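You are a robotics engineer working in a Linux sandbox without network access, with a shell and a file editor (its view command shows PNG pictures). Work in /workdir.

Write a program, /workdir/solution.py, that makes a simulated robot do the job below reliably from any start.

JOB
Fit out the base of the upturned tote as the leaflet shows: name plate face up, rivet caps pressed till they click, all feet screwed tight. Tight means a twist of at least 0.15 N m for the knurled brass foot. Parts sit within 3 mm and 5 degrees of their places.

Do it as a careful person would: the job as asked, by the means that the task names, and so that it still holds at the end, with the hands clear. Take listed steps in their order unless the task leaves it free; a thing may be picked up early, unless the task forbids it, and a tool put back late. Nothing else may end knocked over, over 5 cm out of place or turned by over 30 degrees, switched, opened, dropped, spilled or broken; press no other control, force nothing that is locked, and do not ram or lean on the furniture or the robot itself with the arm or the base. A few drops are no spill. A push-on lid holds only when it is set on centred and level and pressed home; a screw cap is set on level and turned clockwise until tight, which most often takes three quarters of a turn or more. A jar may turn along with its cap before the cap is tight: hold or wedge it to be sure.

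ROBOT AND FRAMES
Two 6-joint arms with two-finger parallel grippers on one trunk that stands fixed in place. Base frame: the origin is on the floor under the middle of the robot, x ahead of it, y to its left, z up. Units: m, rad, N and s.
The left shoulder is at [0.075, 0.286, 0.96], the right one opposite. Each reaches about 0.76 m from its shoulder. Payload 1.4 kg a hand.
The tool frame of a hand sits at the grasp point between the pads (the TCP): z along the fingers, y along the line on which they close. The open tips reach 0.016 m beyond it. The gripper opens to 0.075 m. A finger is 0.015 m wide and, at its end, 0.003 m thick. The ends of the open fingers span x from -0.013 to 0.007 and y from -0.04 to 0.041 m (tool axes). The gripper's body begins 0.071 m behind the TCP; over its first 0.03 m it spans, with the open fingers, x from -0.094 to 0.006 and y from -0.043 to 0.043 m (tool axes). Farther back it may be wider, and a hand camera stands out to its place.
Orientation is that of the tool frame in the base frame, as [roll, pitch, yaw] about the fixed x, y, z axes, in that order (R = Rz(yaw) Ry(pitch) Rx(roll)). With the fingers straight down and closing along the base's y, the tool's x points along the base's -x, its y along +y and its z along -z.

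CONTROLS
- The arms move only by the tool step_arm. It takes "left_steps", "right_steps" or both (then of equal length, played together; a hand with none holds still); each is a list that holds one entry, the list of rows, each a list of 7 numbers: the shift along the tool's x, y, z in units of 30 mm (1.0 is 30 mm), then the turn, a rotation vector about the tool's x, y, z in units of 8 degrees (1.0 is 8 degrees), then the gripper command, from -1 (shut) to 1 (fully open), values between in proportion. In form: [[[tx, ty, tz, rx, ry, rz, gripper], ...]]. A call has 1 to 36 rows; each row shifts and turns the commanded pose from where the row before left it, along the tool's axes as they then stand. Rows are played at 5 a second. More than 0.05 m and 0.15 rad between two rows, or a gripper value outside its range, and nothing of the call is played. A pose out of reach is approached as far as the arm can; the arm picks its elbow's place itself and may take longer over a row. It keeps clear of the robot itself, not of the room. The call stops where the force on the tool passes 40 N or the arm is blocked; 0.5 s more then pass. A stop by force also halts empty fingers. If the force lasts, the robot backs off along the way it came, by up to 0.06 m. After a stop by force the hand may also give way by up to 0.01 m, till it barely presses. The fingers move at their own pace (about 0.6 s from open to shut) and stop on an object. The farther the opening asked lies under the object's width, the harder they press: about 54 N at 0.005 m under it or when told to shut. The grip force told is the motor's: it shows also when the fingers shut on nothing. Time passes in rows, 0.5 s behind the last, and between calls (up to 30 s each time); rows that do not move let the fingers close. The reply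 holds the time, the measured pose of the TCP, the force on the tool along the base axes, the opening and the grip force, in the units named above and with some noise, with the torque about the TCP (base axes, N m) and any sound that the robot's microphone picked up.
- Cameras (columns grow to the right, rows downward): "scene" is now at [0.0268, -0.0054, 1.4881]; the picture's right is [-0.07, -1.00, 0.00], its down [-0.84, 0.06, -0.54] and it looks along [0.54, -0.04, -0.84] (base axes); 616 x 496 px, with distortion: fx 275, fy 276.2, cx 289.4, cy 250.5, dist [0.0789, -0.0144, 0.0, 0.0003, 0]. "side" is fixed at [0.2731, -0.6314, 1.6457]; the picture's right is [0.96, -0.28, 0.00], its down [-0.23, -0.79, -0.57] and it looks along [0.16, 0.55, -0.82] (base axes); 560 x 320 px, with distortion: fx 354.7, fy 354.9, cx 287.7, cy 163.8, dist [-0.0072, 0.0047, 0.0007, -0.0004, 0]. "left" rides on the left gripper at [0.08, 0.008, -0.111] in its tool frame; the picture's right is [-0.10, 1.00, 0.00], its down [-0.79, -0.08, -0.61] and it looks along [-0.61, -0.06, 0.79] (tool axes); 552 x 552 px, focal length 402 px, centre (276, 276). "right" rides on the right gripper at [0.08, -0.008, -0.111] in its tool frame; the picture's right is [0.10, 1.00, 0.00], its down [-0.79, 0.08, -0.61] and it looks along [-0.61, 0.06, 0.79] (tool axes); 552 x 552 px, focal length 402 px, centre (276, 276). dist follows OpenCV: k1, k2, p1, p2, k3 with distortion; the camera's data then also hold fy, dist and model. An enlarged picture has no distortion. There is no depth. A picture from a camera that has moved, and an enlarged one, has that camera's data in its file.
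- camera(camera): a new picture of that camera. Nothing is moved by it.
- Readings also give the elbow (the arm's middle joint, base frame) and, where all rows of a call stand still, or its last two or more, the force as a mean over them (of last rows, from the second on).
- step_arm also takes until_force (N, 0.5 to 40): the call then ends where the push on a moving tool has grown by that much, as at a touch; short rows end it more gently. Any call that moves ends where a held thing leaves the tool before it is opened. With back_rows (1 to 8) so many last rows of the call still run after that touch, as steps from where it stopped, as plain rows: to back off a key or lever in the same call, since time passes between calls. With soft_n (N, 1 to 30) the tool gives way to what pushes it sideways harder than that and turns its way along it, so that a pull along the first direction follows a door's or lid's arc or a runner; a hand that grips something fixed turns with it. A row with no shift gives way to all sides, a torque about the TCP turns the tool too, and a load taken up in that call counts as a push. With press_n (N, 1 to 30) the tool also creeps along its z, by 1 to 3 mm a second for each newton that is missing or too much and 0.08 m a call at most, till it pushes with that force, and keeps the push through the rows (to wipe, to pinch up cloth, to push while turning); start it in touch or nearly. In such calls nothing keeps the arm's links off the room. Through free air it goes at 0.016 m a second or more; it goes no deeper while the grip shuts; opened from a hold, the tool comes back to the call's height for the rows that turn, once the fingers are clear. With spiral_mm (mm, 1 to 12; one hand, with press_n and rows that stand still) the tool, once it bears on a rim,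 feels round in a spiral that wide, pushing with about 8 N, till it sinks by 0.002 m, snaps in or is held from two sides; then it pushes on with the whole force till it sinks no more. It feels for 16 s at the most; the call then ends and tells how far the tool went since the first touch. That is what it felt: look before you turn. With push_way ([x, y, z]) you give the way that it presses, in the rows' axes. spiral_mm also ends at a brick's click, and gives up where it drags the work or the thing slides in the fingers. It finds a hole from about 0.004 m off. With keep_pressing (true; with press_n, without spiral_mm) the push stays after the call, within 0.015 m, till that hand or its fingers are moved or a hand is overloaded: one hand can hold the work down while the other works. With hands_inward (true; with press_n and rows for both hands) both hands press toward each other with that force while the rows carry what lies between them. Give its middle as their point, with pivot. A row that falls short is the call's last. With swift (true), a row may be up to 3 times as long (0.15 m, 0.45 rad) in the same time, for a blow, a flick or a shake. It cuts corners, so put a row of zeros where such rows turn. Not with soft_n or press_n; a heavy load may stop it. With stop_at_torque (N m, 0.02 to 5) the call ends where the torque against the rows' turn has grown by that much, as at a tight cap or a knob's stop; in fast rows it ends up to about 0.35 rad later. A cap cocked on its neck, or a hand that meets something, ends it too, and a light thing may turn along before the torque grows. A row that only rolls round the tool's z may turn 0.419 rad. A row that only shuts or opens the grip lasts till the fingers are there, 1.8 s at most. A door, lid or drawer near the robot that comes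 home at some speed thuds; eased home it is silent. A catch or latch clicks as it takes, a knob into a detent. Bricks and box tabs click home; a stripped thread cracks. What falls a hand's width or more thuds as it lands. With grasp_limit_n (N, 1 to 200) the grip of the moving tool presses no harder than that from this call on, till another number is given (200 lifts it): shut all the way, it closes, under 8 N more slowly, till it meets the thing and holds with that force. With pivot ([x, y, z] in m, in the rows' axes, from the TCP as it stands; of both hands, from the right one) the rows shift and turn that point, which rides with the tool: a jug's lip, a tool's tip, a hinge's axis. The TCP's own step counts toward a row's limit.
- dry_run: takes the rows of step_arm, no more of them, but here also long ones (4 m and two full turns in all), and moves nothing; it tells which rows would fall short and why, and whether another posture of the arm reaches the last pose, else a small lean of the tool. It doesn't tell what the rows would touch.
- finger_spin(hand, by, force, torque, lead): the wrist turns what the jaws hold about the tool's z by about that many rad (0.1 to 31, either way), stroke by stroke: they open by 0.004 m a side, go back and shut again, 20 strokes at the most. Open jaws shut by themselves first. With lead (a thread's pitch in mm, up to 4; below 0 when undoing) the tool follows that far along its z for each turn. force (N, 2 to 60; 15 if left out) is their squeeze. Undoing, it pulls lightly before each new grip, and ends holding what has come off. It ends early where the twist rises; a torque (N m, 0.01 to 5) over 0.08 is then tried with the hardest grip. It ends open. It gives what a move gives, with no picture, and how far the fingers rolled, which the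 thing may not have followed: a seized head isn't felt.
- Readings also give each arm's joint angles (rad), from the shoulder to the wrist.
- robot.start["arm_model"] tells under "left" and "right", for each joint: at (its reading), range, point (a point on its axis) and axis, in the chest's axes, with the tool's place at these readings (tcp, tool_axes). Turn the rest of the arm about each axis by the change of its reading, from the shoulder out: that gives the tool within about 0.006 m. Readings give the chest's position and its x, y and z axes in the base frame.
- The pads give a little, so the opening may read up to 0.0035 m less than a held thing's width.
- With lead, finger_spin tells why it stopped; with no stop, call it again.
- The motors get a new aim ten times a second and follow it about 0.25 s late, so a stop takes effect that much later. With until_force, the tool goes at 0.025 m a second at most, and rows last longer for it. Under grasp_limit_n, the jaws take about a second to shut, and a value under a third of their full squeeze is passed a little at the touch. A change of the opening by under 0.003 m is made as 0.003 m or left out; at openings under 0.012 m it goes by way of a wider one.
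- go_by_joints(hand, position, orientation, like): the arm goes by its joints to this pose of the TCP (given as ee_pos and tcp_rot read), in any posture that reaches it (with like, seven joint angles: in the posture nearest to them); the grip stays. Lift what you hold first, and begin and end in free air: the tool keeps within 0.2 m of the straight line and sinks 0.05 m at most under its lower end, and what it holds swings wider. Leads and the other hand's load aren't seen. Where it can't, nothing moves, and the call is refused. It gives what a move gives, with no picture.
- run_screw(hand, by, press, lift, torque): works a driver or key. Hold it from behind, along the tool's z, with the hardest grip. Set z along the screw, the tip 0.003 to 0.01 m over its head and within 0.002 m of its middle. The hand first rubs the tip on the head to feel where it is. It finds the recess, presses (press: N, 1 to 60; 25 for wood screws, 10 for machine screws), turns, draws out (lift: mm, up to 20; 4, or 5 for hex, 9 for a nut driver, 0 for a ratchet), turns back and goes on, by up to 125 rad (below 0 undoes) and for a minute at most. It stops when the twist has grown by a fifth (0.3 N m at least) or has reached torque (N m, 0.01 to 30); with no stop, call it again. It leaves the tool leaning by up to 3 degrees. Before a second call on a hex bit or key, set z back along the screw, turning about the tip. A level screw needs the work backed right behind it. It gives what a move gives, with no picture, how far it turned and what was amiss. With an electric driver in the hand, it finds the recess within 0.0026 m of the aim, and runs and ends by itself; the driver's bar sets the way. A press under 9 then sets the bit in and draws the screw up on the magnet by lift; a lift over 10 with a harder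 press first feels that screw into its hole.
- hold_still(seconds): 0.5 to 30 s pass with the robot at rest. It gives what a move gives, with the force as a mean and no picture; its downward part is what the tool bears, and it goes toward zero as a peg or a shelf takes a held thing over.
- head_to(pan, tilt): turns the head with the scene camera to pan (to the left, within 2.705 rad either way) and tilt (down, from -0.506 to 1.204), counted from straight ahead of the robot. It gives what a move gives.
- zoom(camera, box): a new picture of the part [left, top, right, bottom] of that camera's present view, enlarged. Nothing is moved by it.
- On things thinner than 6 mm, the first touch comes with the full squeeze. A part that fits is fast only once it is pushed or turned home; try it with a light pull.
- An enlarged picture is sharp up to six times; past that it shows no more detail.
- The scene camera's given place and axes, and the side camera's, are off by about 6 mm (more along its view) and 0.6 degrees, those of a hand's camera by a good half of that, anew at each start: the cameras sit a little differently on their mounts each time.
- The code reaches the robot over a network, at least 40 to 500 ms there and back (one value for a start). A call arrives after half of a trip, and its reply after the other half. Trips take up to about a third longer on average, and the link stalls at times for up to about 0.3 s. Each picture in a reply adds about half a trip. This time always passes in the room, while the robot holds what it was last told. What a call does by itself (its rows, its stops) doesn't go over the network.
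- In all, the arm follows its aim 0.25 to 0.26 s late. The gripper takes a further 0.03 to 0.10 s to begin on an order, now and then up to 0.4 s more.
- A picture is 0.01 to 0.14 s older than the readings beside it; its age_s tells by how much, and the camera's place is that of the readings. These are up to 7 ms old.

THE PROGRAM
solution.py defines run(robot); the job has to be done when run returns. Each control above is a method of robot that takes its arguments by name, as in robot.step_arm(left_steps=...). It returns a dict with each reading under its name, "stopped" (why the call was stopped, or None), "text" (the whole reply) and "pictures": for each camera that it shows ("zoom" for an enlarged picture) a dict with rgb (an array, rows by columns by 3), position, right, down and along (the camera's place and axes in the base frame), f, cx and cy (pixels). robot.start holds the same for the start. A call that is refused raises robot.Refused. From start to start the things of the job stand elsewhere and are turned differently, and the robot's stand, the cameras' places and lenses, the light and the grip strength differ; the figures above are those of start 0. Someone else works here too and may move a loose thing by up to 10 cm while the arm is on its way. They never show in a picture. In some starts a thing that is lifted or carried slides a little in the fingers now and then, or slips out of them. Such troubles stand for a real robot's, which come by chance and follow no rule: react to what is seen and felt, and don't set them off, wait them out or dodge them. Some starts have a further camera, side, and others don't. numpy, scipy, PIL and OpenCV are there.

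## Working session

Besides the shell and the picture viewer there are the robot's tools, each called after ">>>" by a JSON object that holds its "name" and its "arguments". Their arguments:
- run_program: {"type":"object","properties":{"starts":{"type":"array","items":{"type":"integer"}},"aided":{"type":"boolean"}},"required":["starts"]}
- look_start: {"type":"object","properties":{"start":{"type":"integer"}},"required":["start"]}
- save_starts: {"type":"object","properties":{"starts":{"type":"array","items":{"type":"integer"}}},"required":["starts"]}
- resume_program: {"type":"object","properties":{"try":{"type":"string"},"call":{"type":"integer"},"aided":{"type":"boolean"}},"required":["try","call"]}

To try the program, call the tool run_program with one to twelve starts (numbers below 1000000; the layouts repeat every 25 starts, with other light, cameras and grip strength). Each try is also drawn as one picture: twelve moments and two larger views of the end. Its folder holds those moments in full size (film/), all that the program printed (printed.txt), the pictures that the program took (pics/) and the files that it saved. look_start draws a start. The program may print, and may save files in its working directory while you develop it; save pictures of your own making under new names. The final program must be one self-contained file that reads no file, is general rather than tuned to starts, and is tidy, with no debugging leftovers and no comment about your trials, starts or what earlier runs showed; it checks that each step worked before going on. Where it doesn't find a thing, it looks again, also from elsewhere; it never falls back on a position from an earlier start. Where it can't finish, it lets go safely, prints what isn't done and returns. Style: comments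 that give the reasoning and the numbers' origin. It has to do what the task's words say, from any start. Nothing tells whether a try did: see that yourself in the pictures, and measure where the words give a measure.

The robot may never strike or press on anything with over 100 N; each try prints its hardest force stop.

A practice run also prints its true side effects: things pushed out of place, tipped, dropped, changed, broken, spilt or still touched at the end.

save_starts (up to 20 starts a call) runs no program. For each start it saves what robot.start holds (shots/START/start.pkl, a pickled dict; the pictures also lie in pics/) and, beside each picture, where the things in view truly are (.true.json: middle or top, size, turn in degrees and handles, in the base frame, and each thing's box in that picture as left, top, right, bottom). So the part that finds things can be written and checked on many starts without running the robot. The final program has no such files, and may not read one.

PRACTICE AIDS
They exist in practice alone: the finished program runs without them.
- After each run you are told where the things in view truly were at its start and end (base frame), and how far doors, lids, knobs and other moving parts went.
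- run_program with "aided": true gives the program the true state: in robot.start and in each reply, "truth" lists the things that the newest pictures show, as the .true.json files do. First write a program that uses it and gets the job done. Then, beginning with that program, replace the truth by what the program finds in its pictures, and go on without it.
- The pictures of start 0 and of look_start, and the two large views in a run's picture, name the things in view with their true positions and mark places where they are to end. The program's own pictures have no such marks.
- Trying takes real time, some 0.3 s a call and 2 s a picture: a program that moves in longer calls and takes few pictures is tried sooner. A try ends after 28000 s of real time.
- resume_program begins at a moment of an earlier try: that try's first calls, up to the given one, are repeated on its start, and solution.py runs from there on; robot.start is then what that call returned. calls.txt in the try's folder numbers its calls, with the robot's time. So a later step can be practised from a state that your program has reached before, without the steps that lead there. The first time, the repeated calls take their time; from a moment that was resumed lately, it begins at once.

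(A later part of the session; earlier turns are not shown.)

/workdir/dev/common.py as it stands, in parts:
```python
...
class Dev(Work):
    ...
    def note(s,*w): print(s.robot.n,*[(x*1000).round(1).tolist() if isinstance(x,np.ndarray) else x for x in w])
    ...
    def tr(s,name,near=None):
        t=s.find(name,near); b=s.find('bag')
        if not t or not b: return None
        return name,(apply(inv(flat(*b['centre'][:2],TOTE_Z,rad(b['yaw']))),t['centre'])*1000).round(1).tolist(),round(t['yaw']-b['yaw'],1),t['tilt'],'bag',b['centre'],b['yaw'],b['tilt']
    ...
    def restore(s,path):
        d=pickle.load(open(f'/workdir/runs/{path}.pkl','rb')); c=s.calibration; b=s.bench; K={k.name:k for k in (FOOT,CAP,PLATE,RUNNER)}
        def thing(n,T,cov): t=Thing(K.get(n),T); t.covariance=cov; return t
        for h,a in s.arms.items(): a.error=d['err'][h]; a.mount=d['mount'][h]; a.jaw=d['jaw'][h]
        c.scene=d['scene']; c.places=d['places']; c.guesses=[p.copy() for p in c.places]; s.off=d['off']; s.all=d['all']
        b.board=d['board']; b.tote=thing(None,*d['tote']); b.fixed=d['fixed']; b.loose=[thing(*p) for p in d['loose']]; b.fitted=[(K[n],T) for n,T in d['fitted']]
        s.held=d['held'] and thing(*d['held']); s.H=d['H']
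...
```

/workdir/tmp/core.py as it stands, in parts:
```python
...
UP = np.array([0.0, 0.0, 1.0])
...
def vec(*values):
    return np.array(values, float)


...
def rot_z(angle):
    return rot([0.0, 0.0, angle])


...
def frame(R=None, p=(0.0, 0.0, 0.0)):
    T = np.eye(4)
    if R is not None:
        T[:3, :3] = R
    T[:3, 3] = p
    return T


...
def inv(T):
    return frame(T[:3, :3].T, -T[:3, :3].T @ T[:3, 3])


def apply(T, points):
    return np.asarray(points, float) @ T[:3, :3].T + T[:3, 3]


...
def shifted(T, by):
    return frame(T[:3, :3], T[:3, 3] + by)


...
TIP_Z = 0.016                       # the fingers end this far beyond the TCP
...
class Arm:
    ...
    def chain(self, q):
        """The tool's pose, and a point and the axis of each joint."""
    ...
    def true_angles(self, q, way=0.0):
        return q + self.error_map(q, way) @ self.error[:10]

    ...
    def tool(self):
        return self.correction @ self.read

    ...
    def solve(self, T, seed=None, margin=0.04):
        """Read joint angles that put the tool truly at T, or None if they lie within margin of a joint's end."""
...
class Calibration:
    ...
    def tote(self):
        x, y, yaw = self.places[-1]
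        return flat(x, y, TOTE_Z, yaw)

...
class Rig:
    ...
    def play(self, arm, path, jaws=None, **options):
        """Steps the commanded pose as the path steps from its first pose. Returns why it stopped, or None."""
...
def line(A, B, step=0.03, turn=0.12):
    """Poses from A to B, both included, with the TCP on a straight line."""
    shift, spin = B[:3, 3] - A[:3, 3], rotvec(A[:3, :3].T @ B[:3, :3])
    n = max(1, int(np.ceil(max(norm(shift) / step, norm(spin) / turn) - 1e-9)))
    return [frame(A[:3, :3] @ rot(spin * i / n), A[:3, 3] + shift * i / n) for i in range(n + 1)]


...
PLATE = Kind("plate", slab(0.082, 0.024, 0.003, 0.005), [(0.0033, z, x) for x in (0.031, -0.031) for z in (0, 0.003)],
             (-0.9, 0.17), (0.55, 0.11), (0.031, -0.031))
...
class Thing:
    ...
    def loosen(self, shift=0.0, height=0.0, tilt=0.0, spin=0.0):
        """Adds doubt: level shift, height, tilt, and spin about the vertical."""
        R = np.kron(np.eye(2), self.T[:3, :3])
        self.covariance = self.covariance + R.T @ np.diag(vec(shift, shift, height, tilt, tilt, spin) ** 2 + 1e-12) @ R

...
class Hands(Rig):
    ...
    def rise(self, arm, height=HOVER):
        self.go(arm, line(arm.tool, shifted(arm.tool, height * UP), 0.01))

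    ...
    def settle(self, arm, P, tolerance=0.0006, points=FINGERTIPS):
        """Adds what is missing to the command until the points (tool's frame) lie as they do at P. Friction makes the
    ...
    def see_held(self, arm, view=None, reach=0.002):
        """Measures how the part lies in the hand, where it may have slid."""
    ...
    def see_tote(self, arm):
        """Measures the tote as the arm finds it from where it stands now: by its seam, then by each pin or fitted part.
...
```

```bash
cd /workdir && cat src/i_hands.py src/j_work.py dev/common.py
```

```text
# ---------------------------------------------------------------------------------------------------------------
# Moving and looking with one arm at a time
# ---------------------------------------------------------------------------------------------------------------
# Drawn back beside the trunk, out of the other arm's way and out of the scene camera's view of the bench.
PARKED = {"left": vec(0.2, -0.25, 1.93, 1.46, 1.57, 0.2), "right": vec(-0.6, -0.25, 1.93, 1.46, 1.57, -0.6)}
FINGERTIPS = [vec(0, 0, TIP_Z)]
STILL = np.eye(4)


class Hands(Rig):
    def __init__(self, robot):
        super().__init__(robot)
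        self.bench = Bench()
        self.held = None                # the part in the working hand
        self.H = None                   # its pose in the tool's frame
        self.last_eye = None            # the arm and camera pose from which the tote was last seen

    def obstacles(self, arm, without=None, tote=None):
        other = next(a for a in self.arms.values() if a is not arm)
        balls = arm_hull(other, PARKED[other.hand], JAW_OPEN)[:-4]
        low, high = (balls[:, :3] - balls[:, 3:]).min(0), (balls[:, :3] + balls[:, 3:]).max(0)
        return self.bench.boxes(without, tote) + [box(frame(p=(low + high) / 2), (high - low) / 2, low[2], high[2])]

    def move(self, arm, path, **options):
        """Takes the tool through true poses, the first of which is where it is. Returns why it stopped, or None."""
        q, poses = arm.q, []
        for T in path:
            q = arm.solve(T, q, margin=-0.12)
            if q is None:
                raise Trouble("a pose is out of reach")
            poses.append(arm.chain(q)[0])
        return self.play(arm, poses, **options)

    def go(self, arm, path, **options):
        stopped = self.move(arm, path, **options)
        if stopped:
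            raise Trouble(f"a move was stopped: {stopped}")

    def rise(self, arm, height=HOVER):
        self.go(arm, line(arm.tool, shifted(arm.tool, height * UP), 0.01))

    def travel(self, arm, q, without=None):
        for other in self.arms.values():
            if other is not arm and np.abs(other.q - PARKED[other.hand]).max() > 0.2 and q is not PARKED[arm.hand]:
                self.park(other)
        load = [balls_round(self.held.kind, self.H)] if self.held else []
        path = plan_route(arm, q, self.obstacles(arm, without), arm.width, load)
        if path is None:
            raise Trouble("there is no free way")
        stopped = self.play(arm, [arm.chain(q)[0] for q in path])
        if stopped:
            raise Trouble(f"the way was cut short: {stopped}")

    def park(self, arm):
        self.travel(arm, PARKED[arm.hand])

    def reach_for(self, arm, P, without=None):
        q = arm.solve(P, margin=0.02)
        if q is None:
            raise Trouble("a pose is out of reach")
        self.travel(arm, q, without)
        self.settle(arm, P, 0.002)

    def settle(self, arm, P, tolerance=0.0006, points=FINGERTIPS):
        """Adds what is missing to the command until the points (tool's frame) lie as they do at P. Friction makes the
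        joints overshoot in turn, so after the first round the orientation is left alone unless it matters."""
        for i in range(6):
            now = arm.tool
            miss = apply(P, points) - apply(now, points)
            askew = norm(rotvec(now[:3, :3].T @ P[:3, :3]))
            if np.linalg.norm(miss, axis=1).max() < tolerance and askew < 0.02:
                return
            whole = i == 0 or askew > 0.015 or np.ptp(miss, axis=0).max() > tolerance
            self.go(arm, line(now, P if whole else shifted(now, miss.mean(0)), 0.01))

    def jaws(self, arm, width, **options):
        self.play(arm, [STILL] * 3, [width] * 2, **options)

    def press(self, arm, force, rows=3, **options):
        """Bears straight down with that force. Tells whether something clicked."""
        self.play(arm, [STILL] * (rows + 1), press_n=force, push_way=[float(x) for x in -arm.tool[2, :3]], **options)
        return "click" in self.reply["text"].lower()

    def look_at(self, arm, kind, T, margin):
        """A picture from the hand, enlarged round a part if that is small and wholly in view."""
        camera = arm.tool @ arm.camera_in_tool
        X = apply(inv(camera) @ T, (0, 0, kind.height / 2))
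        focal, size = arm.lens
        uv, half = X[:2] / X[2] * focal + size / 2, max(size / 12, (kind.half[0] + margin) * focal / X[2])
        if not kind.round or np.abs(uv - size / 2).max() > size / 2 or half > size / 3:
            return self.look(arm.hand)
        uv = np.clip(uv, half, size - half)
        return self.look(arm.hand, [*(uv - half), *(uv + half)])

    def see_held(self, arm, view=None, reach=0.002):
        """Measures how the part lies in the hand, where it may have slid."""
        part, kind = self.held, self.held.kind
        if not -0.0045 < arm.width - 2 * kind.half[1] < 0.004:
            raise Trouble(f"the {kind.name} is not in the hand")
        view = view if view and not kind.round else self.look_at(arm, kind, arm.tool @ self.H, 0.008)
        tool = view.T @ inv(arm.camera_in_tool)
        part.T = tool @ self.H
        before = part.T, part.covariance
        if not part.refine(view, reach, 0.75):
            part.loosen(0.003, 0.003, 0.08, 0.0 if kind.round else 0.03)
            if not part.refine(view, 0.008, 0.55):
                part.T, part.covariance = before
                raise Trouble(f"the {kind.name} cannot be made out in the hand")
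        self.H = inv(tool) @ part.T

    def see_tote(self, arm):
        """Measures the tote as the arm finds it from where it stands now: by its seam, then by each pin or fitted part.
        What was seen from close by before still counts; what is left of the arm's error grows with the way since."""
        view, tote = self.look(arm.hand), self.bench.tote
        way = 1.0 if not self.last_eye or self.last_eye[0] is not arm else norm(view.T[:3, 3] - self.last_eye[1][:3, 3])
        self.last_eye = arm, view.T
        if way > 0.05:
            tote = self.bench.tote = Thing(None, flat(*tote.T[:2, 3], TOTE_Z, heading(tote.T)), 0.002, 0.0008, 0.004, 0.012)
        else:
            tote.loosen(0.0002 + 0.015 * way, 0.0002 + 0.01 * way, 0.001, 0.001)
        bare = view.hidden.copy()
        if self.held:
            corners = view.project(apply(arm.tool @ self.H, self.held.kind.corners))
            cv2.fillConvexPoly(view.hidden, cv2.convexHull(corners.round().astype(np.int32)), 1)
        seam = fit_seam(view, inv(view.T) @ tote.T, False)
        if seam:
            into_camera = adjoint(seam[0])
            information = into_camera.T @ np.linalg.inv(np.linalg.inv(seam[1] + np.eye(6)) + SEAM_FLOOR) @ into_camera
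            tote.covariance = np.linalg.inv(np.linalg.inv(tote.covariance) + information)
            tote.T = tote.T @ nudge(tote.covariance @ information @ unnudge(inv(tote.T) @ view.T @ seam[0]))
        marks = sorted(self.bench.landmarks(), key=lambda mark: norm((tote.T @ mark[1])[:3, 3] - view.T[:3, 3]))
        found = sum(tote.refine(view, 0.002 + 0.002 * (not seam and way > 0.05), 0.75, mark) for mark in marks)
        view.hidden = bare
        if not seam and not found and way > 0.05:
            raise Trouble("the tote is not where it was")
        return view


SEAM_FLOOR = np.diag(np.r_[[0.0003] * 3, rad([0.1] * 3)] ** 2)


# ---------------------------------------------------------------------------------------------------------------
# The handwork
# ---------------------------------------------------------------------------------------------------------------
HOLD_N = 40
TWIST_N = 28                            # the pads slip on a foot's rim at about 0.011 m times this: twice what is asked
FOOT_TIGHT = 0.005                      # a foot's underside over the leather when it is down on its runner


class Work(Hands):
    def pick(self, arm, part, grip):
        kind = part.kind
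        self.jaws(arm, opening(kind))
        self.reach_for(arm, shifted(grip(part.T), HOVER * UP))
        part.loosen(0.002, 0.0007, 0.005, 0.0 if kind.round else 0.01)
        if not part.refine(self.look_at(arm, kind, part.T, 0.012), 0.006):
            raise Trouble(f"the {kind.name} is not where it was")
        if not np.isfinite(strain(arm, grip(part.T), opening(kind) - 0.003, self.obstacles(arm, part))):
            raise Trouble(f"the {kind.name} needs another grip")
        for height in (HOVER / 2, 0.0):
            self.settle(arm, shifted(grip(part.T), height * UP), 0.001)
            part.loosen(0.0003, 0.0003)
            part.refine(self.look_at(arm, kind, part.T, 0.008), 0.002)
        self.settle(arm, grip(part.T), 0.0008)
        self.jaws(arm, 0.0, grasp_limit_n=HOLD_N)
        self.bench.loose.remove(part)
        part.loosen(0.0004, 0.0003, 0.015, 0.0 if kind.round else 0.015)
        self.held, self.H = part, inv(arm.tool) @ part.T
        self.H[1, 3] -= apply(self.H, (0.0 if kind.round else inv(self.H)[0, 3], 0, kind.band / 2))[1]    # the pads centre it
        self.rise(arm)
        self.see_held(arm)

    def release(self, arm):
        self.jaws(arm, opening(self.held.kind))
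        part, self.held = self.held, None
        part.T = arm.tool @ self.H
        return part

    def put_down(self, arm, S):
        """Sets the held part down at S."""
        kind = self.held.kind
        self.reach_for(arm, shifted(S @ inv(self.H), HOVER * UP))
        self.see_held(arm)
        self.settle(arm, on_floor(kind, S @ inv(self.H), BOARD_Z)[0], 0.001)
        part = self.release(arm)
        self.bench.loose.append(part)
        self.rise(arm)

    def set_on(self, arm, S):
        """Brings the held part over its pins, then lets it down on them to S, its pose on the tote."""
        kind = self.held.kind
        pin = POST if kind in (PLATE, CAP) else STUD
        holes = kind.holes or [vec(0, 0, 0)]
        over = pin.height + 0.002 - S[2, 3]

        def pose(height):
            return self.bench.tote.T @ frame(p=height * UP) @ S

        def misses():
            return apply(inv(self.bench.tote.T) @ arm.tool @ self.H, holes) - apply(S, holes)

        self.reach_for(arm, shifted(pose(0.0) @ inv(self.H), HOVER * UP))
        for i in range(5):
            self.held.loosen(0.0002, 0.0002, 0.005, 0.0 if kind.round else 0.003)
            self.see_held(arm, self.see_tote(arm))
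            self.note("over", misses())
            if i and np.linalg.norm(misses()[:, :2], axis=1).max() < 0.0007:
                break
            self.settle(arm, pose(over) @ inv(self.H), 0.0005, apply(self.H, holes))
        self.press(arm, 5)
        self.held.loosen(0.0003, 0.0005, 0.02, 0.0 if kind.round else 0.005)
        self.see_held(arm, self.see_tote(arm))
        self.note("down", misses())
        return misses()

    def note(self, *words):
        pass
import pickle, time
np.set_printoptions(precision=4,suppress=True,linewidth=200)
class Spy:
    """keeps the truth and the pictures"""
    def __init__(s,robot): s.r=robot; s.start=robot.start; s.Refused=robot.Refused; s.things=list(robot.start.get('truth') or []); s.n=0; s.pic=None
    def __getattr__(s,name):
        def f(**k):
            r=getattr(s.r,name)(**k); s.n+=1
            if r.get('truth'): s.things=r['truth']
            if r.get('pictures'): s.pic=list(r['pictures'].values())[0]
            return r
        return f
def draw(kind,view,T,img=None,col=(0,255,0),k=1):
    img=cv2.resize(view.rgb[...,::-1],None,fx=k,fy=k,interpolation=cv2.INTER_CUBIC) if img is None else img
    C=inv(view.T)@T
    for u,v in np.clip((view.pixels(apply(C,outline(kind,view,C)[0]))+0.5)*k-0.5,-1e4,1e4): cv2.circle(img,(int(u*16),int(v*16)),10,col,-1,cv2.LINE_AA,4)
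    return img
class Dev(Work):
    def __init__(s,robot):
        super().__init__(Spy(robot)); s.log=[]; s.off=s.all=None
    def look(s,camera,box=None):
        view=super().look(camera,box); arm=s.arms.get(camera); s.view=view
        s.log.append(dict(n=s.robot.n,cam=camera,box=box,pic=s.robot.pic,T=view.T,truth=s.robot.things,tote=s.bench.tote and s.bench.tote.T,H=s.H if s.held else None,
                          M=inv(arm.camera_in_tool) if arm else None,width=arm.width if arm else None))
        return view
    def note(s,*w): print(s.robot.n,*[(x*1000).round(1).tolist() if isinstance(x,np.ndarray) else x for x in w])
    def find(s,name,near=None,things=None):
        L=[t for t in (things or s.robot.things) if name in t['name']]
        if near is not None: L.sort(key=lambda t:norm(np.array(t['centre'])[:2]-near[:2]))
        return L[0] if L else None
    def tr(s,name,near=None):
        t=s.find(name,near); b=s.find('bag')
        if not t or not b: return None
        return name,(apply(inv(flat(*b['centre'][:2],TOTE_Z,rad(b['yaw']))),t['centre'])*1000).round(1).tolist(),round(t['yaw']-b['yaw'],1),t['tilt'],'bag',b['centre'],b['yaw'],b['tilt']
    def say(s,arm,tag=''):
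        ex=[l for l in s.reply['text'].split('\n') if not any(l.startswith(x) for x in('time','left_','right_','chest','head','left joints','right joints','stops so'))]
        T=arm.tool
        print(s.robot.n,tag,s.reply['time'],T[:3,3],'z',T[:3,2].round(3),'yaw',round(np.degrees(np.arctan2(-T[0,1],T[1,1])),1),'F',arm.force,'T',arm.torque,'w',arm.width,arm.squeeze,ex)
    def shot(s,tag):
        v=s.view; img=None
        for k,at in s.bench.landmarks()+s.bench.fitted: img=draw(k,v,s.bench.tote.T@at,img,(255,0,0),k=2)
        if s.held: img=draw(s.held.kind,v,s.held.T,img,k=2)
        cv2.imwrite(f'{s.robot.n:04d}_{tag}.jpg',img)
    def cal_view(s,arm,rough=False):
        v=s.look(arm.hand); cal=s.calibration
        r=fingertips(v,inv(arm.camera_in_tool),arm.width)
        if r is not None: cal.tips.append((arm,arm.width,r))
        r=fit_seam(v,inv(v.T)@cal.tote,rough)
        if r is None: print('no seam'); return v
        cal.add_view(v,*r[:2]); cal.update(); s.bench.tote=Thing(None,cal.tote)
    def calibrate(s,arm,n=7):
        T=s.calibration.tote; cands=[]; B=s.obstacles(arm)
        for yaw in rad(np.arange(-150,151,15)):
            for lean in rad([-25,-10,5,20,30]):
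                for h in (0.06,0.10):
                  for aim in (0,0.05):
                    R=attitude(yaw,lean); al=R@vec(-0.55,0,0.83)
                    P=frame(R,T[:3,3]+al*h/al[2]+aim*unit((arm.base-T[:3,3])*(1,1,0))); q=arm.solve(P,margin=0.1)
                    if q is not None and gap(arm_hull(arm,q,JAW_OPEN),B)>0.03 and al[2]<-0.4: cands.append((q,P))
        Q=np.array([c[0] for c in cands]); pick=[int(np.argmin(np.abs(Q-arm.q).sum(1)))]
        while len(pick)<n: pick.append(int(np.argmax(np.min([np.linalg.norm((Q-Q[i])*(2,1,1,1,1.5,0.7),axis=1) for i in pick],0))))
        pick=pick[:1]+sorted(pick[1:],key=lambda i:Q[i,5])
        for k,i in enumerate(pick):
            s.travel(arm,arm.solve(cands[i][1],cands[i][0],0.0) if arm.solve(cands[i][1],cands[i][0],0.0) is not None else cands[i][0]); s.call('hold_still',seconds=0.5); s.cal_view(arm,k<4)
        print(arm.hand,len(cands),np.degrees(arm.error[:10]).round(2),(arm.error[10:13]*1000).round(1),np.degrees(arm.error[13:]).round(2),'place',s.calibration.places[-1],len(s.calibration.tips))
    def from_truth(s,things):
        b=s.bench; g=lambda n:[t for t in things if n in t['name']]
        t=g('plate')[0]; P=s.off@flat(*t['centre'][:2],REST_Z,rad(t['yaw'])); b.board=P@frame(p=(-0.245,-0.075,0))
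        b.loose=[Thing(PLATE,P,.004,.001,.005,.02)]+[Thing(RUNNER,s.off@flat(*t['centre'][:2],REST_Z,rad(t['yaw'])),.004,.001,.005,.02) for t in g('runner')]
        b.fixed=[box(p.T@frame(p=(k*(0.02 if p.kind is PLATE else 0.055),0,0)),(0.006,0.035),0.7,REST_Z) for p in b.loose for k in (-1,1)]
        for k in (FOOT,CAP):
            for t in g(k.name):
                T=flat(*t['centre'][:2],BOARD_Z if t['centre'][2]>0.751 else TABLE_Z,0)
                if t['tilt']>170: T=T@frame(rot([np.pi,0,0]),(0,0,k.height))
                elif t['tilt']>10:
                    d=np.sign(t['centre'][0]-b.board[0,3]); T=frame(rot([0,d*rad(t['tilt']),0]),t['centre'])@frame(p=(0,0,-k.height/2))
                b.loose.append(Thing(k,s.off@T,.004,.001,0.005 if t['tilt'] in (0,180) else 0.1,0))
    def startup(s,hands):
        t=s.find('bag'); T0=flat(*t['centre'][:2],TOTE_Z,rad(t['yaw'])); s.calibration.new_place(T0); s.bench.tote=Thing(None,T0); s.off=np.eye(4)
        s.all={(t['name'],tuple(t['centre'])):t for t in s.robot.things}; s.from_truth(list(s.all.values()))
        for a in s.arms.values(): s.park(a)
        v=s.look('scene'); s.all.update({(t['name'],tuple(t['centre'])):t for t in s.robot.things})
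        uv=v.project(s.calibration.tote[:3,3]); k=v.f*0.22
        v=s.look('scene',[uv[0]-k,uv[1]-k*.8,uv[0]+k,uv[1]+k*.8]); r=fit_seam(v,inv(v.T)@s.calibration.tote,True)
        s.calibration.add_view(v,*r[:2]); s.calibration.update()
        for h in hands: s.calibrate(s.arms[h])
        s.off=s.calibration.tote@inv(T0); s.all=list(s.all.values()); s.from_truth(s.all); print(s.robot.n,'off',unnudge(s.off)); s.keep()
    def keep(s,name='state'):
        d=dict(err={h:a.error for h,a in s.arms.items()},mount={h:a.mount for h,a in s.arms.items()},jaw={h:a.jaw for h,a in s.arms.items()},scene=s.calibration.scene,places=s.calibration.places,off=s.off,all=s.all,
               board=s.bench.board,tote=(s.bench.tote.T,s.bench.tote.covariance),fixed=s.bench.fixed,loose=[(p.kind.name,p.T,p.covariance) for p in s.bench.loose],fitted=[(k.name,T) for k,T in s.bench.fitted],
               held=s.held and (s.held.kind.name,s.held.T,s.held.covariance),H=s.H)
        pickle.dump(d,open(name+'.pkl','wb')); print('kept',name,'at call',s.robot.n)
    def save(s): pickle.dump(s.log,open('log.pkl','wb'))
    def restore(s,path):
        d=pickle.load(open(f'/workdir/runs/{path}.pkl','rb')); c=s.calibration; b=s.bench; K={k.name:k for k in (FOOT,CAP,PLATE,RUNNER)}
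        def thing(n,T,cov): t=Thing(K.get(n),T); t.covariance=cov; return t
        for h,a in s.arms.items(): a.error=d['err'][h]; a.mount=d['mount'][h]; a.jaw=d['jaw'][h]
        c.scene=d['scene']; c.places=d['places']; c.guesses=[p.copy() for p in c.places]; s.off=d['off']; s.all=d['all']
        b.board=d['board']; b.tote=thing(None,*d['tote']); b.fixed=d['fixed']; b.loose=[thing(*p) for p in d['loose']]; b.fitted=[(K[n],T) for n,T in d['fitted']]
        s.held=d['held'] and thing(*d['held']); s.H=d['H']
    def direct(s,part,seat):
        B={a:s.obstacles(a,part) for a in s.arms.values()}; memo={}
        def onward(a,H):
            key=(a,round(lean_in_hand(H),2)) if part.kind.round else (a,H.round(3).tobytes())
            if key not in memo: memo[key]=seat_stance(a,part.kind,H,seat,s.bench.tote.T,B[a])[0]
            return memo[key]
        c,(a,grip)=plan_grip(list(s.arms.values()),part.kind,part.T,B,onward)
        print('plan',part.kind.name,a.hand,round(c,2),'lean',np.degrees(lean_in_hand(inv(grip(part.T))@part.T)).round())
        s.pick(a,part,grip); s.say(a,'picked'); s.shot('held'); s.note('H change',unnudge(inv(inv(grip(part.T))@part.T)@s.H) if not part.kind.round else s.H[:3,3])
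        c,S=seat_stance(a,part.kind,s.H,seat,s.bench.tote.T,s.obstacles(a)); print('seat',c)
        m=s.set_on(a,S); s.say(a,'set'); s.shot('set'); print(s.tr(part.kind.name,s.held.T[:3,3]))
        return a,S
```

```bash
cd /workdir && cat dev/t6.py dev/t8.py dev/t9.py dev/t5.py; cat tools/build.py tools/tab.py; cat tmp/offl.py; ls tmp runs; cat runs/023*/printed.txt | head -60
```

```text
def run(robot):
    s=Dev(robot)
    try:
        s.startup(['left','right'])
        b=s.bench
        a,S=s.direct(b.loose[0],np.eye(4)); s.release(a); s.rise(a); b.fitted.append((PLATE,np.eye(4))); s.see_tote(a); s.shot('plate'); print(s.tr('plate')); s.keep('plate')
        for post in POSTS:
            part=next(p for p in b.loose if p.kind is CAP and p.tilt<0.1)
            a,S=s.direct(part,frame(p=post+(0,0,0.003)))
            s.jaws(a,0,grasp_limit_n=200)
            for f in (10,16,22,30):
                c=s.press(a,f,5); s.say(a,f'press {f}'); s.held.loosen(.0005,.001,.05); s.see_held(a,s.see_tote(a)); s.shot('press'); s.note('rel',(inv(b.tote.T)@s.held.T)[:3,3],np.degrees(s.held.tilt)); print(s.tr('cap',s.held.T[:3,3]))
                if c: break
            s.release(a); s.rise(a); b.fitted.append((CAP,S)); s.see_tote(a); s.shot('cap'); print(s.tr('cap',apply(b.tote.T,post))); s.keep(f'cap{len(b.fitted)}')
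        for y in sorted((0.037,-0.037),key=lambda y:-apply(b.tote.T,(0,y,0))[0]):
            part=next(p for p in b.loose if p.kind is RUNNER)
            a,S=s.direct(part,frame(p=(0,y,0))); s.release(a); s.rise(a); b.fitted.append((RUNNER,frame(p=(0,y,0)))); s.see_tote(a); s.shot('runner'); print(s.tr('runner',apply(b.tote.T,(0,y,0)))); s.keep(f'runner{len(b.fitted)}')
    finally: s.save()
def run(robot):
    s=Dev(robot); n=6 if abs(robot.start['right_ee_pos'][0]-0.42)<0.03 else 0
    s.restore(f'018_start{n}/state'); a=s.arms['right']; a.jaw=0; b=s.bench
    L=pickle.load(open(f'/workdir/runs/018_start{n}/log.pkl','rb')); l=[l for l in L if l['n']<=(93 if n else 83)][-1]
    s.held=b.loose.pop(0); s.H=l['H']; s.held.T=a.tool@s.H; s.held.covariance*=0.1
    def rel():
        s.see_held(a,s.see_tote(a)); s.note('rel',apply(inv(b.tote.T)@s.held.T,PLATE.holes)); print(s.tr('plate')); s.shot('p')
    rel()
    s.press(a,8,spiral_mm=4); s.say(a,'spiral'); rel()
    s.release(a); s.rise(a); s.see_tote(a); print(s.tr('plate')); s.shot('p')
def run(robot):
    s=Dev(robot); s.restore('018_start6/state'); a=s.arms['right']; a.jaw=0
    q0=a.q.copy(); c=q0.copy(); D=[]
    T,P,A=a.chain(q0); J=np.vstack([np.cross(A,T[:3,3]-P).T,A.T]); K=vec(80,80,80,40,10,10)
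    for W in ([0,0,-6,0,0,0],[0,0,-12,0,0,0],[0,0,-20,0,0,0],[5,0,-20,0,0,0],[-5,0,-20,0,0,0],[0,5,-20,0,0,0],[0,-5,-20,0,0,0],[0,0,-20,0,0,.4],[0,0,-20,0,0,-.4],[0,0,-20,0.3,0,0],[0,0,-20,0,0.3,0],[0,0,-10,0,0,0],[0,0,-3,0,0,0]):
        n=q0+J.T@vec(*W)/K
        s.play(a,line(a.chain(c)[0],a.chain(n)[0],0.005,0.03)); c=n; s.call('hold_still',seconds=1)
        T,P,A=a.chain(a.q); Jn=np.vstack([np.cross(A,a.read[:3,3]-P).T,A.T]); tau=-Jn.T@np.r_[a.force,a.torque]
        print(W,a.force.round(1),a.torque,(c-a.q).round(4),tau.round(2),(a.read[:3,3]*1000).round(1)); D.append((c-a.q,tau))
    D=np.array(D); print([np.polyfit(D[:,0,j],D[:,1,j],1).round(2) for j in range(6)])
def run(robot):
    s=Dev(robot); a=s.arms['right']; a.jaw=0.024
    s.restore('012_start5')
    try:
        s.grip(a,0.06); T=s.calibration.tote
        foot=min((apply(T,p) for p in STUDS),key=lambda p:norm(p-a.base))+(0,0,0.012)
        cap=apply(s.off,vec(0.381,-0.169,0.881))
        def zoom(p,half,tag):
            v=s.look('right',tag=tag+'_full'); uv=v.project(p); k=half*v.f/apply(inv(v.T),p)[2]
            if (uv-k).min()>0 and (uv+k).max()<552: s.look('right',[uv[0]-k,uv[1]-k,uv[0]+k,uv[1]+k],tag=tag)
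        for name,p,half in (('foot',foot,0.02),('cap',cap,0.02),('stud',apply(T,STUDS[2]+(0,0,0.006)),0.02),('post',apply(T,POSTS[1]+(0,0,0.004)),0.02)):
            for yaw,lean in ((-60,0),(-20,25),(20,38),(20,-12),(60,15),(100,0))[:6 if name in('foot','cap') else 4]:
                R=attitude(rad(yaw),rad(lean)); al=R@vec(-0.55,0,0.83)
                P=frame(R,p-al*0.02); P[2,3]=max(P[2,3],TOTE_Z+0.042)
                q=a.solve(P)
                if q is None or gap(arm_hull(a,q,0.06),s.boxes())<0.002: print('skip',name,yaw,lean); continue
                s.travel(a,P); zoom(p,half,name)
        p=apply(s.off,vec(0.468,-0.43,0.754))
        for yaw,lean in ((-60,0),(-20,25),(20,35),(20,0)):
            R=attitude(rad(yaw),rad(lean)); al=R@vec(-0.55,0,0.83); P=frame(R,p-al*0.02); P[2,3]=max(P[2,3],BOARD_Z+0.035)
            q=a.solve(P)
            if q is None or gap(arm_hull(a,q,0.06),s.boxes())<0.002: print('skip',yaw,lean); continue
            s.travel(a,P); zoom(p,0.02,'cap2')
    finally: s.save()
import glob,sys
src=''.join(open(f).read() for f in sorted(glob.glob('/workdir/src/*.py')))
open('/workdir/tmp/core.py','w').write(src)
if len(sys.argv)>1:
    src+='\n\n'+''.join(open(f).read() for f in sys.argv[1:])
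open('/workdir/solution.py','w').write(src)
import json,glob,sys,pickle
for s in sys.argv[1:]:
    seen={}
    for f in glob.glob(f'shots/{s}/pics/*.true.json'):
        for t in json.load(open(f))['things']:
            seen[(t['name'],tuple(t['centre']))]=t
    d=pickle.load(open(f'shots/{s}/start.pkl','rb'))
    print('==',s,list(d['pictures']),d['left_ee_pos'],d['right_ee_pos'],d['head pan, tilt'],d['chest position'], d['pictures']['scene']['position'], d['pictures']['scene']['f'], d['pictures']['left']['f'],d['pictures']['left']['rgb'].shape)
    print('   '+' | '.join(f"{k[0].split()[-1]} {k[1][0]:.3f},{k[1][1]:.3f},{k[1][2]:.3f} y{t['yaw']:.0f}"+(f" T{t['tilt']}" if t['tilt'] else '') for k,t in sorted(seen.items())))
    print('   sizes', {k[0].split()[-1]:t['size'] for k,t in seen.items()} if s in '01' else '')
import sys,pickle,time,json,glob; sys.path.insert(0,'/workdir/tmp')
from core import *
np.set_printoptions(precision=3,suppress=True)
def truth(s):
    seen={}
    for f in glob.glob(f'shots/{s}/pics/*.true.json'):
        for t in json.load(open(f))['things']: seen[(t['name'],tuple(t['centre']))]=t
    return list(seen.values())
def bench_of(TT):
    g=lambda n:[t for t in TT if n in t['name']]
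    b=Bench(); t=g('bag')[0]; b.tote=Thing(None,flat(*t['centre'][:2],TOTE_Z,rad(t['yaw'])))
    t=g('plate')[0]; P=flat(*t['centre'][:2],REST_Z,rad(t['yaw'])); b.board=P@frame(p=(-0.245,-0.075,0))
    b.loose=[Thing(PLATE,P)]+[Thing(RUNNER,flat(*t['centre'][:2],REST_Z,rad(t['yaw']))) for t in g('runner')]
    for p in b.loose:
        for s in (-1,1): b.fixed.append(box(p.T@frame(p=(s*(0.02 if p.kind is PLATE else 0.055),0,0)),(0.006,0.035),0.7,REST_Z))
    for k in (FOOT,CAP):
        for t in g(k.name): b.loose.append(Thing(k,flat(*t['centre'][:2],BOARD_Z if t['centre'][2]>0.751 else TABLE_Z,0)))
    return b
runs:
001_start0
003_start0
004_start5
005_start5
006_start10
006_start6
006_start7
007_start10
007_start6
007_start7
008_start5
008_start6
009_start3
009_start5
010_start5
011_start5
012_start5
013_start5
014_start5
015_start5
016_start5
017_start5
018_start0
018_start6
019_start6
020_start6
021_start6
022_start0
023_start6

tmp:
006_start10.pkl
006_start6.pkl
006_start7.pkl
a.png
b.png
ba.py
c.png
cal.py
cal2.py
cal3.py
cal_10.pkl
cal_6.pkl
cal_7.pkl
col.py
core.py
db1.py
db2.py
fit1.py
hand.py
offl.py
q.py
qz.py
shape.py
st1.py
study.py
study2.py
study3.py
vis0.py
ws.py
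ws2.py
[0, 0, -6, 0, 0, 0] [-1.8 -1.   5.2] [0.02 0.01 0.02] [ 0.      0.0258  0.0227 -0.0032 -0.0097 -0.0003] [-0.09  1.97  0.66 -0.59 -0.03 -0.06] [420.2 -62.6 890. ]
[0, 0, -12, 0, 0, 0] [ 1.5  1.1 11.7] [-0.06  0.14 -0.02] [-0.002   0.0566  0.0365 -0.0044 -0.0185 -0.0006] [-0.    4.8   3.11  0.13 -0.17  0.02] [419.8 -62.  889.2]
[0, 0, -20, 0, 0, 0] [-1.8 -1.  16.9] [ 0.03 -0.19 -0.04] [ 0.      0.0867  0.0711 -0.0153 -0.0328 -0.0011] [-0.05  6.96  3.57 -0.62 -0.33 -0.11] [419.9 -62.6 887.8]
[5, 0, -20, 0, 0, 0] [-4.4  0.2 16.4] [ 0.03 -0.18 -0.04] [-0.0128  0.0832  0.0596 -0.04    0.0109 -0.0199] [-1.08  6.67  3.09 -0.95  0.08 -0.23] [421.4 -64.1 887.8]
[-5, 0, -20, 0, 0, 0] [ 2.  -1.3 19.8] [-0.17  0.12  0.1 ] [ 0.0098  0.0992  0.0707  0.0195 -0.0795  0.0188] [ 0.86  7.98  4.67 -0.32 -0.77  0.16] [417.8 -60.8 887.6]
[0, 5, -20, 0, 0, 0] [-0.1 -3.5 17.6] [-0.18 -0.09  0.  ] [ 0.0155  0.0882  0.0564 -0.0281 -0.0975 -0.0004] [ 1.23  7.04  3.52 -0.84 -0.97  0.  ] [418.4 -59.7 887.8]
[0, -5, -20, 0, 0, 0] [ 0.1  4.  19.5] [-0.08  0.13  0.03] [-0.0205  0.0932  0.0739  0.0075  0.026  -0.0057] [-1.44  8.03  5.04  0.09  0.18 -0.02] [420.9 -64.9 887.7]
[0, 0, -20, 0, 0, 0.4] [-2.2 -1.3 17.4] [ 0.   -0.18 -0.16] [ 0.      0.0857  0.0741 -0.0213 -0.0373 -0.0238] [ 0.1   7.1   3.53 -0.77 -0.39 -0.25] [419.3 -61.7 887.6]
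[0, 0, -20, 0, 0, -0.4] [ 1.4  1.5 18.6] [-0.18  0.07  0.19] [-0.005   0.0867  0.0731 -0.0153 -0.0353  0.0207] [-0.39  7.61  4.72  0.01 -0.36  0.22] [420.3 -63.2 887.5]
[0, 0, -20, 0.3, 0, 0] [ 2.2  1.7 19.1] [-0.29  0.12  0.  ] [ 0.      0.0905  0.062  -0.0127 -0.0591 -0.01  ] [-0.09  7.76  4.94  0.09 -0.48  0.06] [420.1 -62.7 887.7]
[0, 0, -20, 0, 0.3, 0] [ 1.1  1.  19.6] [-0.16  0.04 -0.03] [-0.002   0.0938  0.0692 -0.0042 -0.0522 -0.0029] [-0.06  8.04  4.85 -0.11 -0.42 -0.01] [419.3 -61.9 887.6]
[0, 0, -10, 0, 0, 0] [-1.2 -0.9  9.4] [-0.03  0.09  0.03] [-0.002   0.0444  0.0346 -0.0066 -0.0179 -0.0045] [ 0.01  3.66  1.71 -0.62 -0.14 -0.04] [419.8 -62.7 889.3]
[0, 0, -3, 0, 0, 0] [-1.  -0.3  2.3] [ 0.   -0.01  0.  ] [-0.002   0.0104  0.0159 -0.0061 -0.0074 -0.0042] [-0.14  0.87  0.27 -0.28  0.01 -0.04] [420.5 -62.5 890.6]
[array([76.93,  0.04]), array([84.11, -0.07]), array([69.97, -0.51]), array([14.78, -0.22]), array([9.41, 0.01]), array([9.4, 0. ])]
```

View /workdir/start0/pics/000_scene.png

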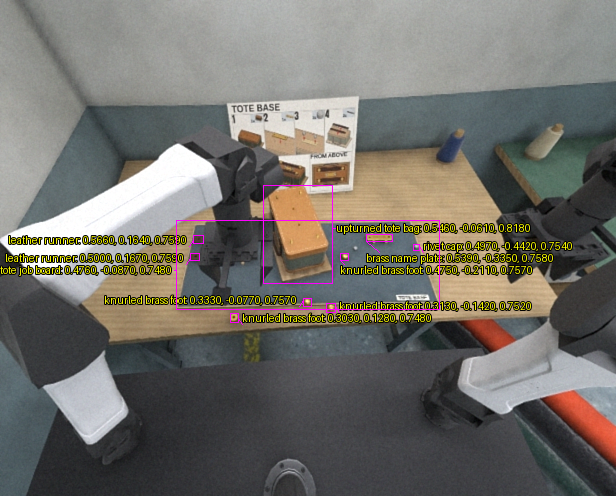

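```bash
cd /workdir && cat dev/t7.py && cat > dev/t10.py <<'EOF'
def run(robot):
    s=Dev(robot); s.restore('018_start0/state'); a=s.arms['right']; a.jaw=0; b=s.bench
    L=pickle.load(open(f'/workdir/runs/018_start0/log.pkl','rb')); l=[l for l in L if l['n']<=83][-1]
    s.held=b.loose.pop(0); s.H=l['H']; s.held.T=a.tool@s.H; s.held.covariance*=0.1
    s.rise(a,0.02); s.see_tote(a); P0=shifted(a.tool,-0.008*UP); rng=np.random.default_rng(0)
    c=a.q.copy(); tip=vec(0,0,TIP_Z)
    def goto(qs):
        nonlocal c
        s.play(a,[a.chain(q)[0] for q in [c]+qs]); c=qs[-1]
    for name,swing,n,up in (('none',np.zeros(6),4,0.02),('swing',vec(.015,0,0,0,.03,.04),4,0.02),('swing slow',vec(.015,0,0,0,.03,.04),10,0.02),('all',vec(.015,-.015,.02,.03,.03,.04),4,0.015)):
        D=[]
        for i in range(7):
            d=np.r_[rng.normal(0,0.001,2),0]; P=shifted(P0,d); top=a.solve(shifted(P,up*UP),a.q)
            down=[a.solve(T,top) for T in line(shifted(P,up*UP),P,up/n)[1:]]
            goto([(c+top+swing)/2,top+swing,top+swing,top+swing/2,top]+down)
            miss=apply(a.tool,tip)-apply(P,tip)
            s.last_eye=None; s.see_tote(a); seen=apply(inv(b.tote.T),apply(a.tool,tip))-b.tote.T[:3,:3].T@d
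            D.append(np.r_[miss*1000,seen*1000,(a.q-c)*1000])
        D=np.array(D); print(name); print(D.round(2)); print('std',D[1:].std(0).round(2))
EOF
python3 tools/build.py dev/common.py dev/t10.py
```

```text
def run(robot):
    s=Dev(robot); s.restore('018_start6/state'); a=s.arms['right']; a.jaw=0; out=[]
    p0=a.read[:3,3].copy(); c=np.zeros(3); R0=a.read[:3,:3]
    s.call('hold_still',seconds=0.5); print(s.reply['text'])
    def step(d,waits=1,n=1):
        nonlocal c
        s.play(a,[frame(R0,c+d*i/n) for i in range(n+1)]); c=c+d; L=[a.read[:3,3]-p0]
        for w in range(waits): s.call('hold_still',seconds=1); L.append(a.read[:3,3]-p0)
        print((c*1000).round(1),'|',*[(l*1000).round(1) for l in L],(rotvec(a.read[:3,:3]@R0.T)*1000).round(),np.degrees(a.q).round(1),a.force.round(1))
    for ax in np.eye(3):
        for sg,n in ((1,4),(-1,6),(1,2)):
            for i in range(n): step(sg*ax*0.001)
    for i in range(3): step(UP*0.01,1,2); step(-UP*0.01,1,2)
    for i in range(8): step(-UP*0.002,0)
```

>>> {"name": "resume_program", "arguments": {"try": "018_start0", "call": 82, "aided": true}}

```text
start 0: the program ran to its end; ended at 232 s after 60 calls; force stops 0; side effects: ft plate is still touched; picture: runs/024_start0/film.png
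truly, at the start (base frame, m): upturned tote bag middle [0.546, -0.061, 0.818], turned 11.0 degrees; leather runner middle [0.5, 0.167, 0.759], turned -93.0 degrees; leather runner middle [0.566, 0.164, 0.759], turned -93.0 degrees; brass name plate middle [0.539, -0.335, 0.758], turned -93.0 degrees; rivet cap middle [0.503, -0.25, 0.754], turned -39.0 degrees; rivet cap middle [0.497, -0.442, 0.754], turned 101.0 degrees; knurled brass foot middle [0.303, 0.128, 0.748], turned -172.0 degrees; knurled brass foot middle [0.333, -0.077, 0.757], turned 146.0 degrees; knurled brass foot middle [0.313, -0.142, 0.752], turned -161.0 degrees; knurled brass foot middle [0.475, -0.211, 0.757], turned 61.0 degrees; tote job board middle [0.476, -0.087, 0.748], turned -93.0 degrees
truly, at the end (base frame, m): upturned tote bag middle [0.546, -0.061, 0.818], turned 11.0 degrees; leather runner middle [0.5, 0.167, 0.759], turned -93.0 degrees; leather runner middle [0.566, 0.164, 0.759], turned -93.0 degrees; brass name plate middle [0.541, -0.059, 0.886], turned 11.0 degrees; rivet cap middle [0.503, -0.25, 0.754], turned -39.0 degrees; rivet cap middle [0.497, -0.442, 0.754], turned 101.0 degrees; knurled brass foot middle [0.303, 0.128, 0.748], turned -172.0 degrees; knurled brass foot middle [0.333, -0.077, 0.757], turned 146.0 degrees; knurled brass foot middle [0.313, -0.142, 0.752], turned -161.0 degrees; knurled brass foot middle [0.475, -0.211, 0.757], turned 61.0 degrees; tote job board middle [0.476, -0.087, 0.748], turned -93.0 degrees; tote leaflet middle [0.858, -0.082, 0.873], turned -88.0 degrees
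  7.32 -10.51   5.78   0.94   1.69]
 [ -0.33  -0.3   -2.63   0.26  -0.58   8.53   0.6    4.88   0.93   0.92   1.27   0.32]
 [  1.27   0.99  -0.11   1.99   0.71  11.22   1.66   9.93 -20.57  11.56   0.24   2.16]
 [ -0.49  -0.73  -1.61   0.19  -1.02   9.64  -0.61   6.47  -9.52  10.7   -0.83   0.13]
 [ -0.12  -0.5   -0.9    0.62  -0.86  10.3    1.22   7.41 -12.28  12.35   0.62  -0.91]]
std [0.64 0.57 0.76 0.72 0.61 0.81 0.84 1.5  6.42 3.99 0.81 1.03]
swing
[[ -0.84  -0.17  -1.47  -0.87   0.86   9.29   3.18   1.     3.6    2.13   4.54   9.84]
 [ -0.77   1.11  -0.5   -0.53   2.14  10.63   5.11   5.98 -10.42   9.18   4.51   4.77]
 [ -1.45  -0.1   -1.85  -1.91   1.33   9.27   3.58  12.56 -19.48  24.5    2.79  10.41]
 [ -0.61  -0.25  -1.52  -0.9    0.48   9.49   2.48   5.13  -5.19   8.49   0.27   5.43]
 [ -2.17   0.31  -2.03  -2.3    2.07   8.77   3.79   7.91  -9.53  15.2    0.89   6.59]
 [ -1.08   1.    -0.3   -1.05   1.84  10.68   5.75   1.7   -2.76   3.92   4.81   5.34]
 [ -1.68   1.93   0.7   -1.23   2.9   11.28   8.01   6.28 -15.44  17.99   8.93  12.57]]
std [0.54 0.76 0.97 0.6  0.75 0.89 1.79 3.26 5.69 6.82 2.88 2.93]
swing slow
[[ -1.12   1.97   1.9   -0.99   2.87  12.99   7.22   2.32 -14.52  14.83   3.09   4.98]
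 [ -1.47   1.67  -0.9   -1.19   2.59   9.97   6.47   5.74  -9.46  12.38   4.21   7.2 ]
 [ -1.67   1.84  -1.63  -1.35   2.16   9.48   5.93   5.25  -6.92  10.27   2.96   8.72]
 [ -1.98   1.35  -1.72  -2.15   2.65   9.62   7.62   4.07  -4.87  10.49   8.28   9.34]
 [ -1.51   2.13  -0.62  -1.3    2.93  10.45   7.67   9.01 -15.46  18.14   8.3   14.38]
 [ -2.38   1.77  -1.14  -2.34   3.11  10.06   6.13   5.83  -9.72  13.42   2.58  10.  ]
 [ -2.24   2.97  -2.13  -1.82   4.12   8.88  10.13  11.68 -18.09  19.66   6.64  13.22]]
std [0.35 0.51 0.52 0.44 0.61 0.5  1.42 2.6  4.62 3.61 2.36 2.52]
all
[[ -2.28   3.9    3.27  -1.54   4.31  15.24   9.94   7.08 -26.41  27.09   8.43  11.62]
 [ -2.33   4.91   3.38  -1.26   5.14  15.33   8.87   5.46 -25.3   25.69   3.87  15.45]
 [ -2.88   3.78   1.07  -2.     5.03  12.41  11.94   5.71 -14.49  19.3    7.49  12.83]
 [ -2.44   4.8    3.36  -1.43   5.14  15.56   9.42   5.77 -25.61  28.56   6.18  16.15]
 [ -1.7    4.64   3.59  -0.49   4.56  15.42  10.57   7.2  -29.35  27.21   9.67  11.96]
 [ -1.65   4.31   2.88  -0.77   5.43  14.75   8.87   8.3  -28.24  26.55   3.93  15.67]
 [ -2.21   2.82   0.09  -1.05   2.56  10.93   6.11   7.5  -16.    19.     5.57  10.99]]
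std [0.43 0.72 1.33 0.48 0.97 1.76 1.78 1.07 5.79 3.8  2.03 2.  ]
```

```bash
cd /workdir && cat > dev/t11.py <<'EOF'
STIFFNESS=vec(80,80,75,12,10,10)
class Touch:
    def __init__(t,rig,arm,point): t.rig,t.arm,t.point,t.command=rig,arm,point,arm.q.copy()
    def play(t,steps,**o):
        arm=t.arm; path=[arm.chain(t.command)[0]]
        for P,F in steps:
            q=arm.solve(P,arm.q,-0.12); _,points,axes=arm.chain(arm.true_angles(q))
            t.command=q+np.cross(axes,apply(P,t.point)-points)@F/STIFFNESS
            path+=line(path[-1],arm.chain(t.command)[0],0.01,0.05)[1:]
        return t.rig.play(arm,path,**o)
def run(robot):
    s=Dev(robot); n=6 if abs(robot.start['right_ee_pos'][0]-0.42)<0.03 else 0
    s.restore(f'018_start{n}/state'); a=s.arms['right']; a.jaw=0; b=s.bench
    L=pickle.load(open(f'/workdir/runs/018_start{n}/log.pkl','rb')); l=[l for l in L if l['n']<=(93 if n else 83)][-1]
    s.held=b.loose.pop(0); s.H=l['H']; s.held.T=a.tool@s.H; s.held.covariance*=0.1
    holes=PLATE.holes
    def rel(): return apply(inv(b.tote.T)@a.tool@s.H,holes)
    def look(tag):
        s.held.loosen(.0002,.0002,.01,.003); s.see_held(a,s.see_tote(a)); s.note(tag,rel()-S_h,s.tr('plate')[1:4])
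    s.rise(a,0.008); S_h=np.array(holes)*np.sign(rel()[0,0]); S=frame(rot_z(0 if rel()[0,0]>0 else np.pi))
    look('start'); rng=np.random.default_rng(1)
    for trial in range(16):
        d=np.r_[rng.normal(0,0.0015),rng.normal(0,0.0005),0]; wig=(0,0.0015)[trial%2]
        pose=lambda h,e=np.zeros(3): b.tote.T@frame(p=d+e+h*UP)@S@inv(s.H)
        s.settle(a,pose(0.0125),0.0007,apply(s.H,holes)); print('--- aim',(d*1000).round(1),'wig',wig); look('hover')
        t=Touch(s,a,s.H[:3,3]); off=np.r_[(S_h+d-rel()).mean(0)[:2],0]*0
        t.play([(pose(0.0105),0*UP),(pose(0.0085),0*UP),(pose(0.0085),-2.5*UP),(pose(0.0085),-5*UP),(pose(0.0085),-5*UP)])
        s.note('  pushed',rel()-S_h,a.force.round(1).tolist()); look('  seen')
        if wig and rel()[:,2].max()>0.007:
            t.play([(pose(0.0085,wig*vec(np.cos(u),np.sin(u),0)),vec(1.5*np.cos(u),1.5*np.sin(u),-5)) for u in np.arange(12)*np.pi/4]+[(pose(0.0085),-5*UP)])
            s.note('  wiggled',rel()-S_h,a.force.round(1).tolist()); look('  seen')
        t.play([(a.tool,0*UP),(shifted(a.tool,(0.015-rel()[:,2].min())*UP),0*UP)])
EOF
python3 tools/build.py dev/common.py dev/t11.py
```

```text
(no output)
```

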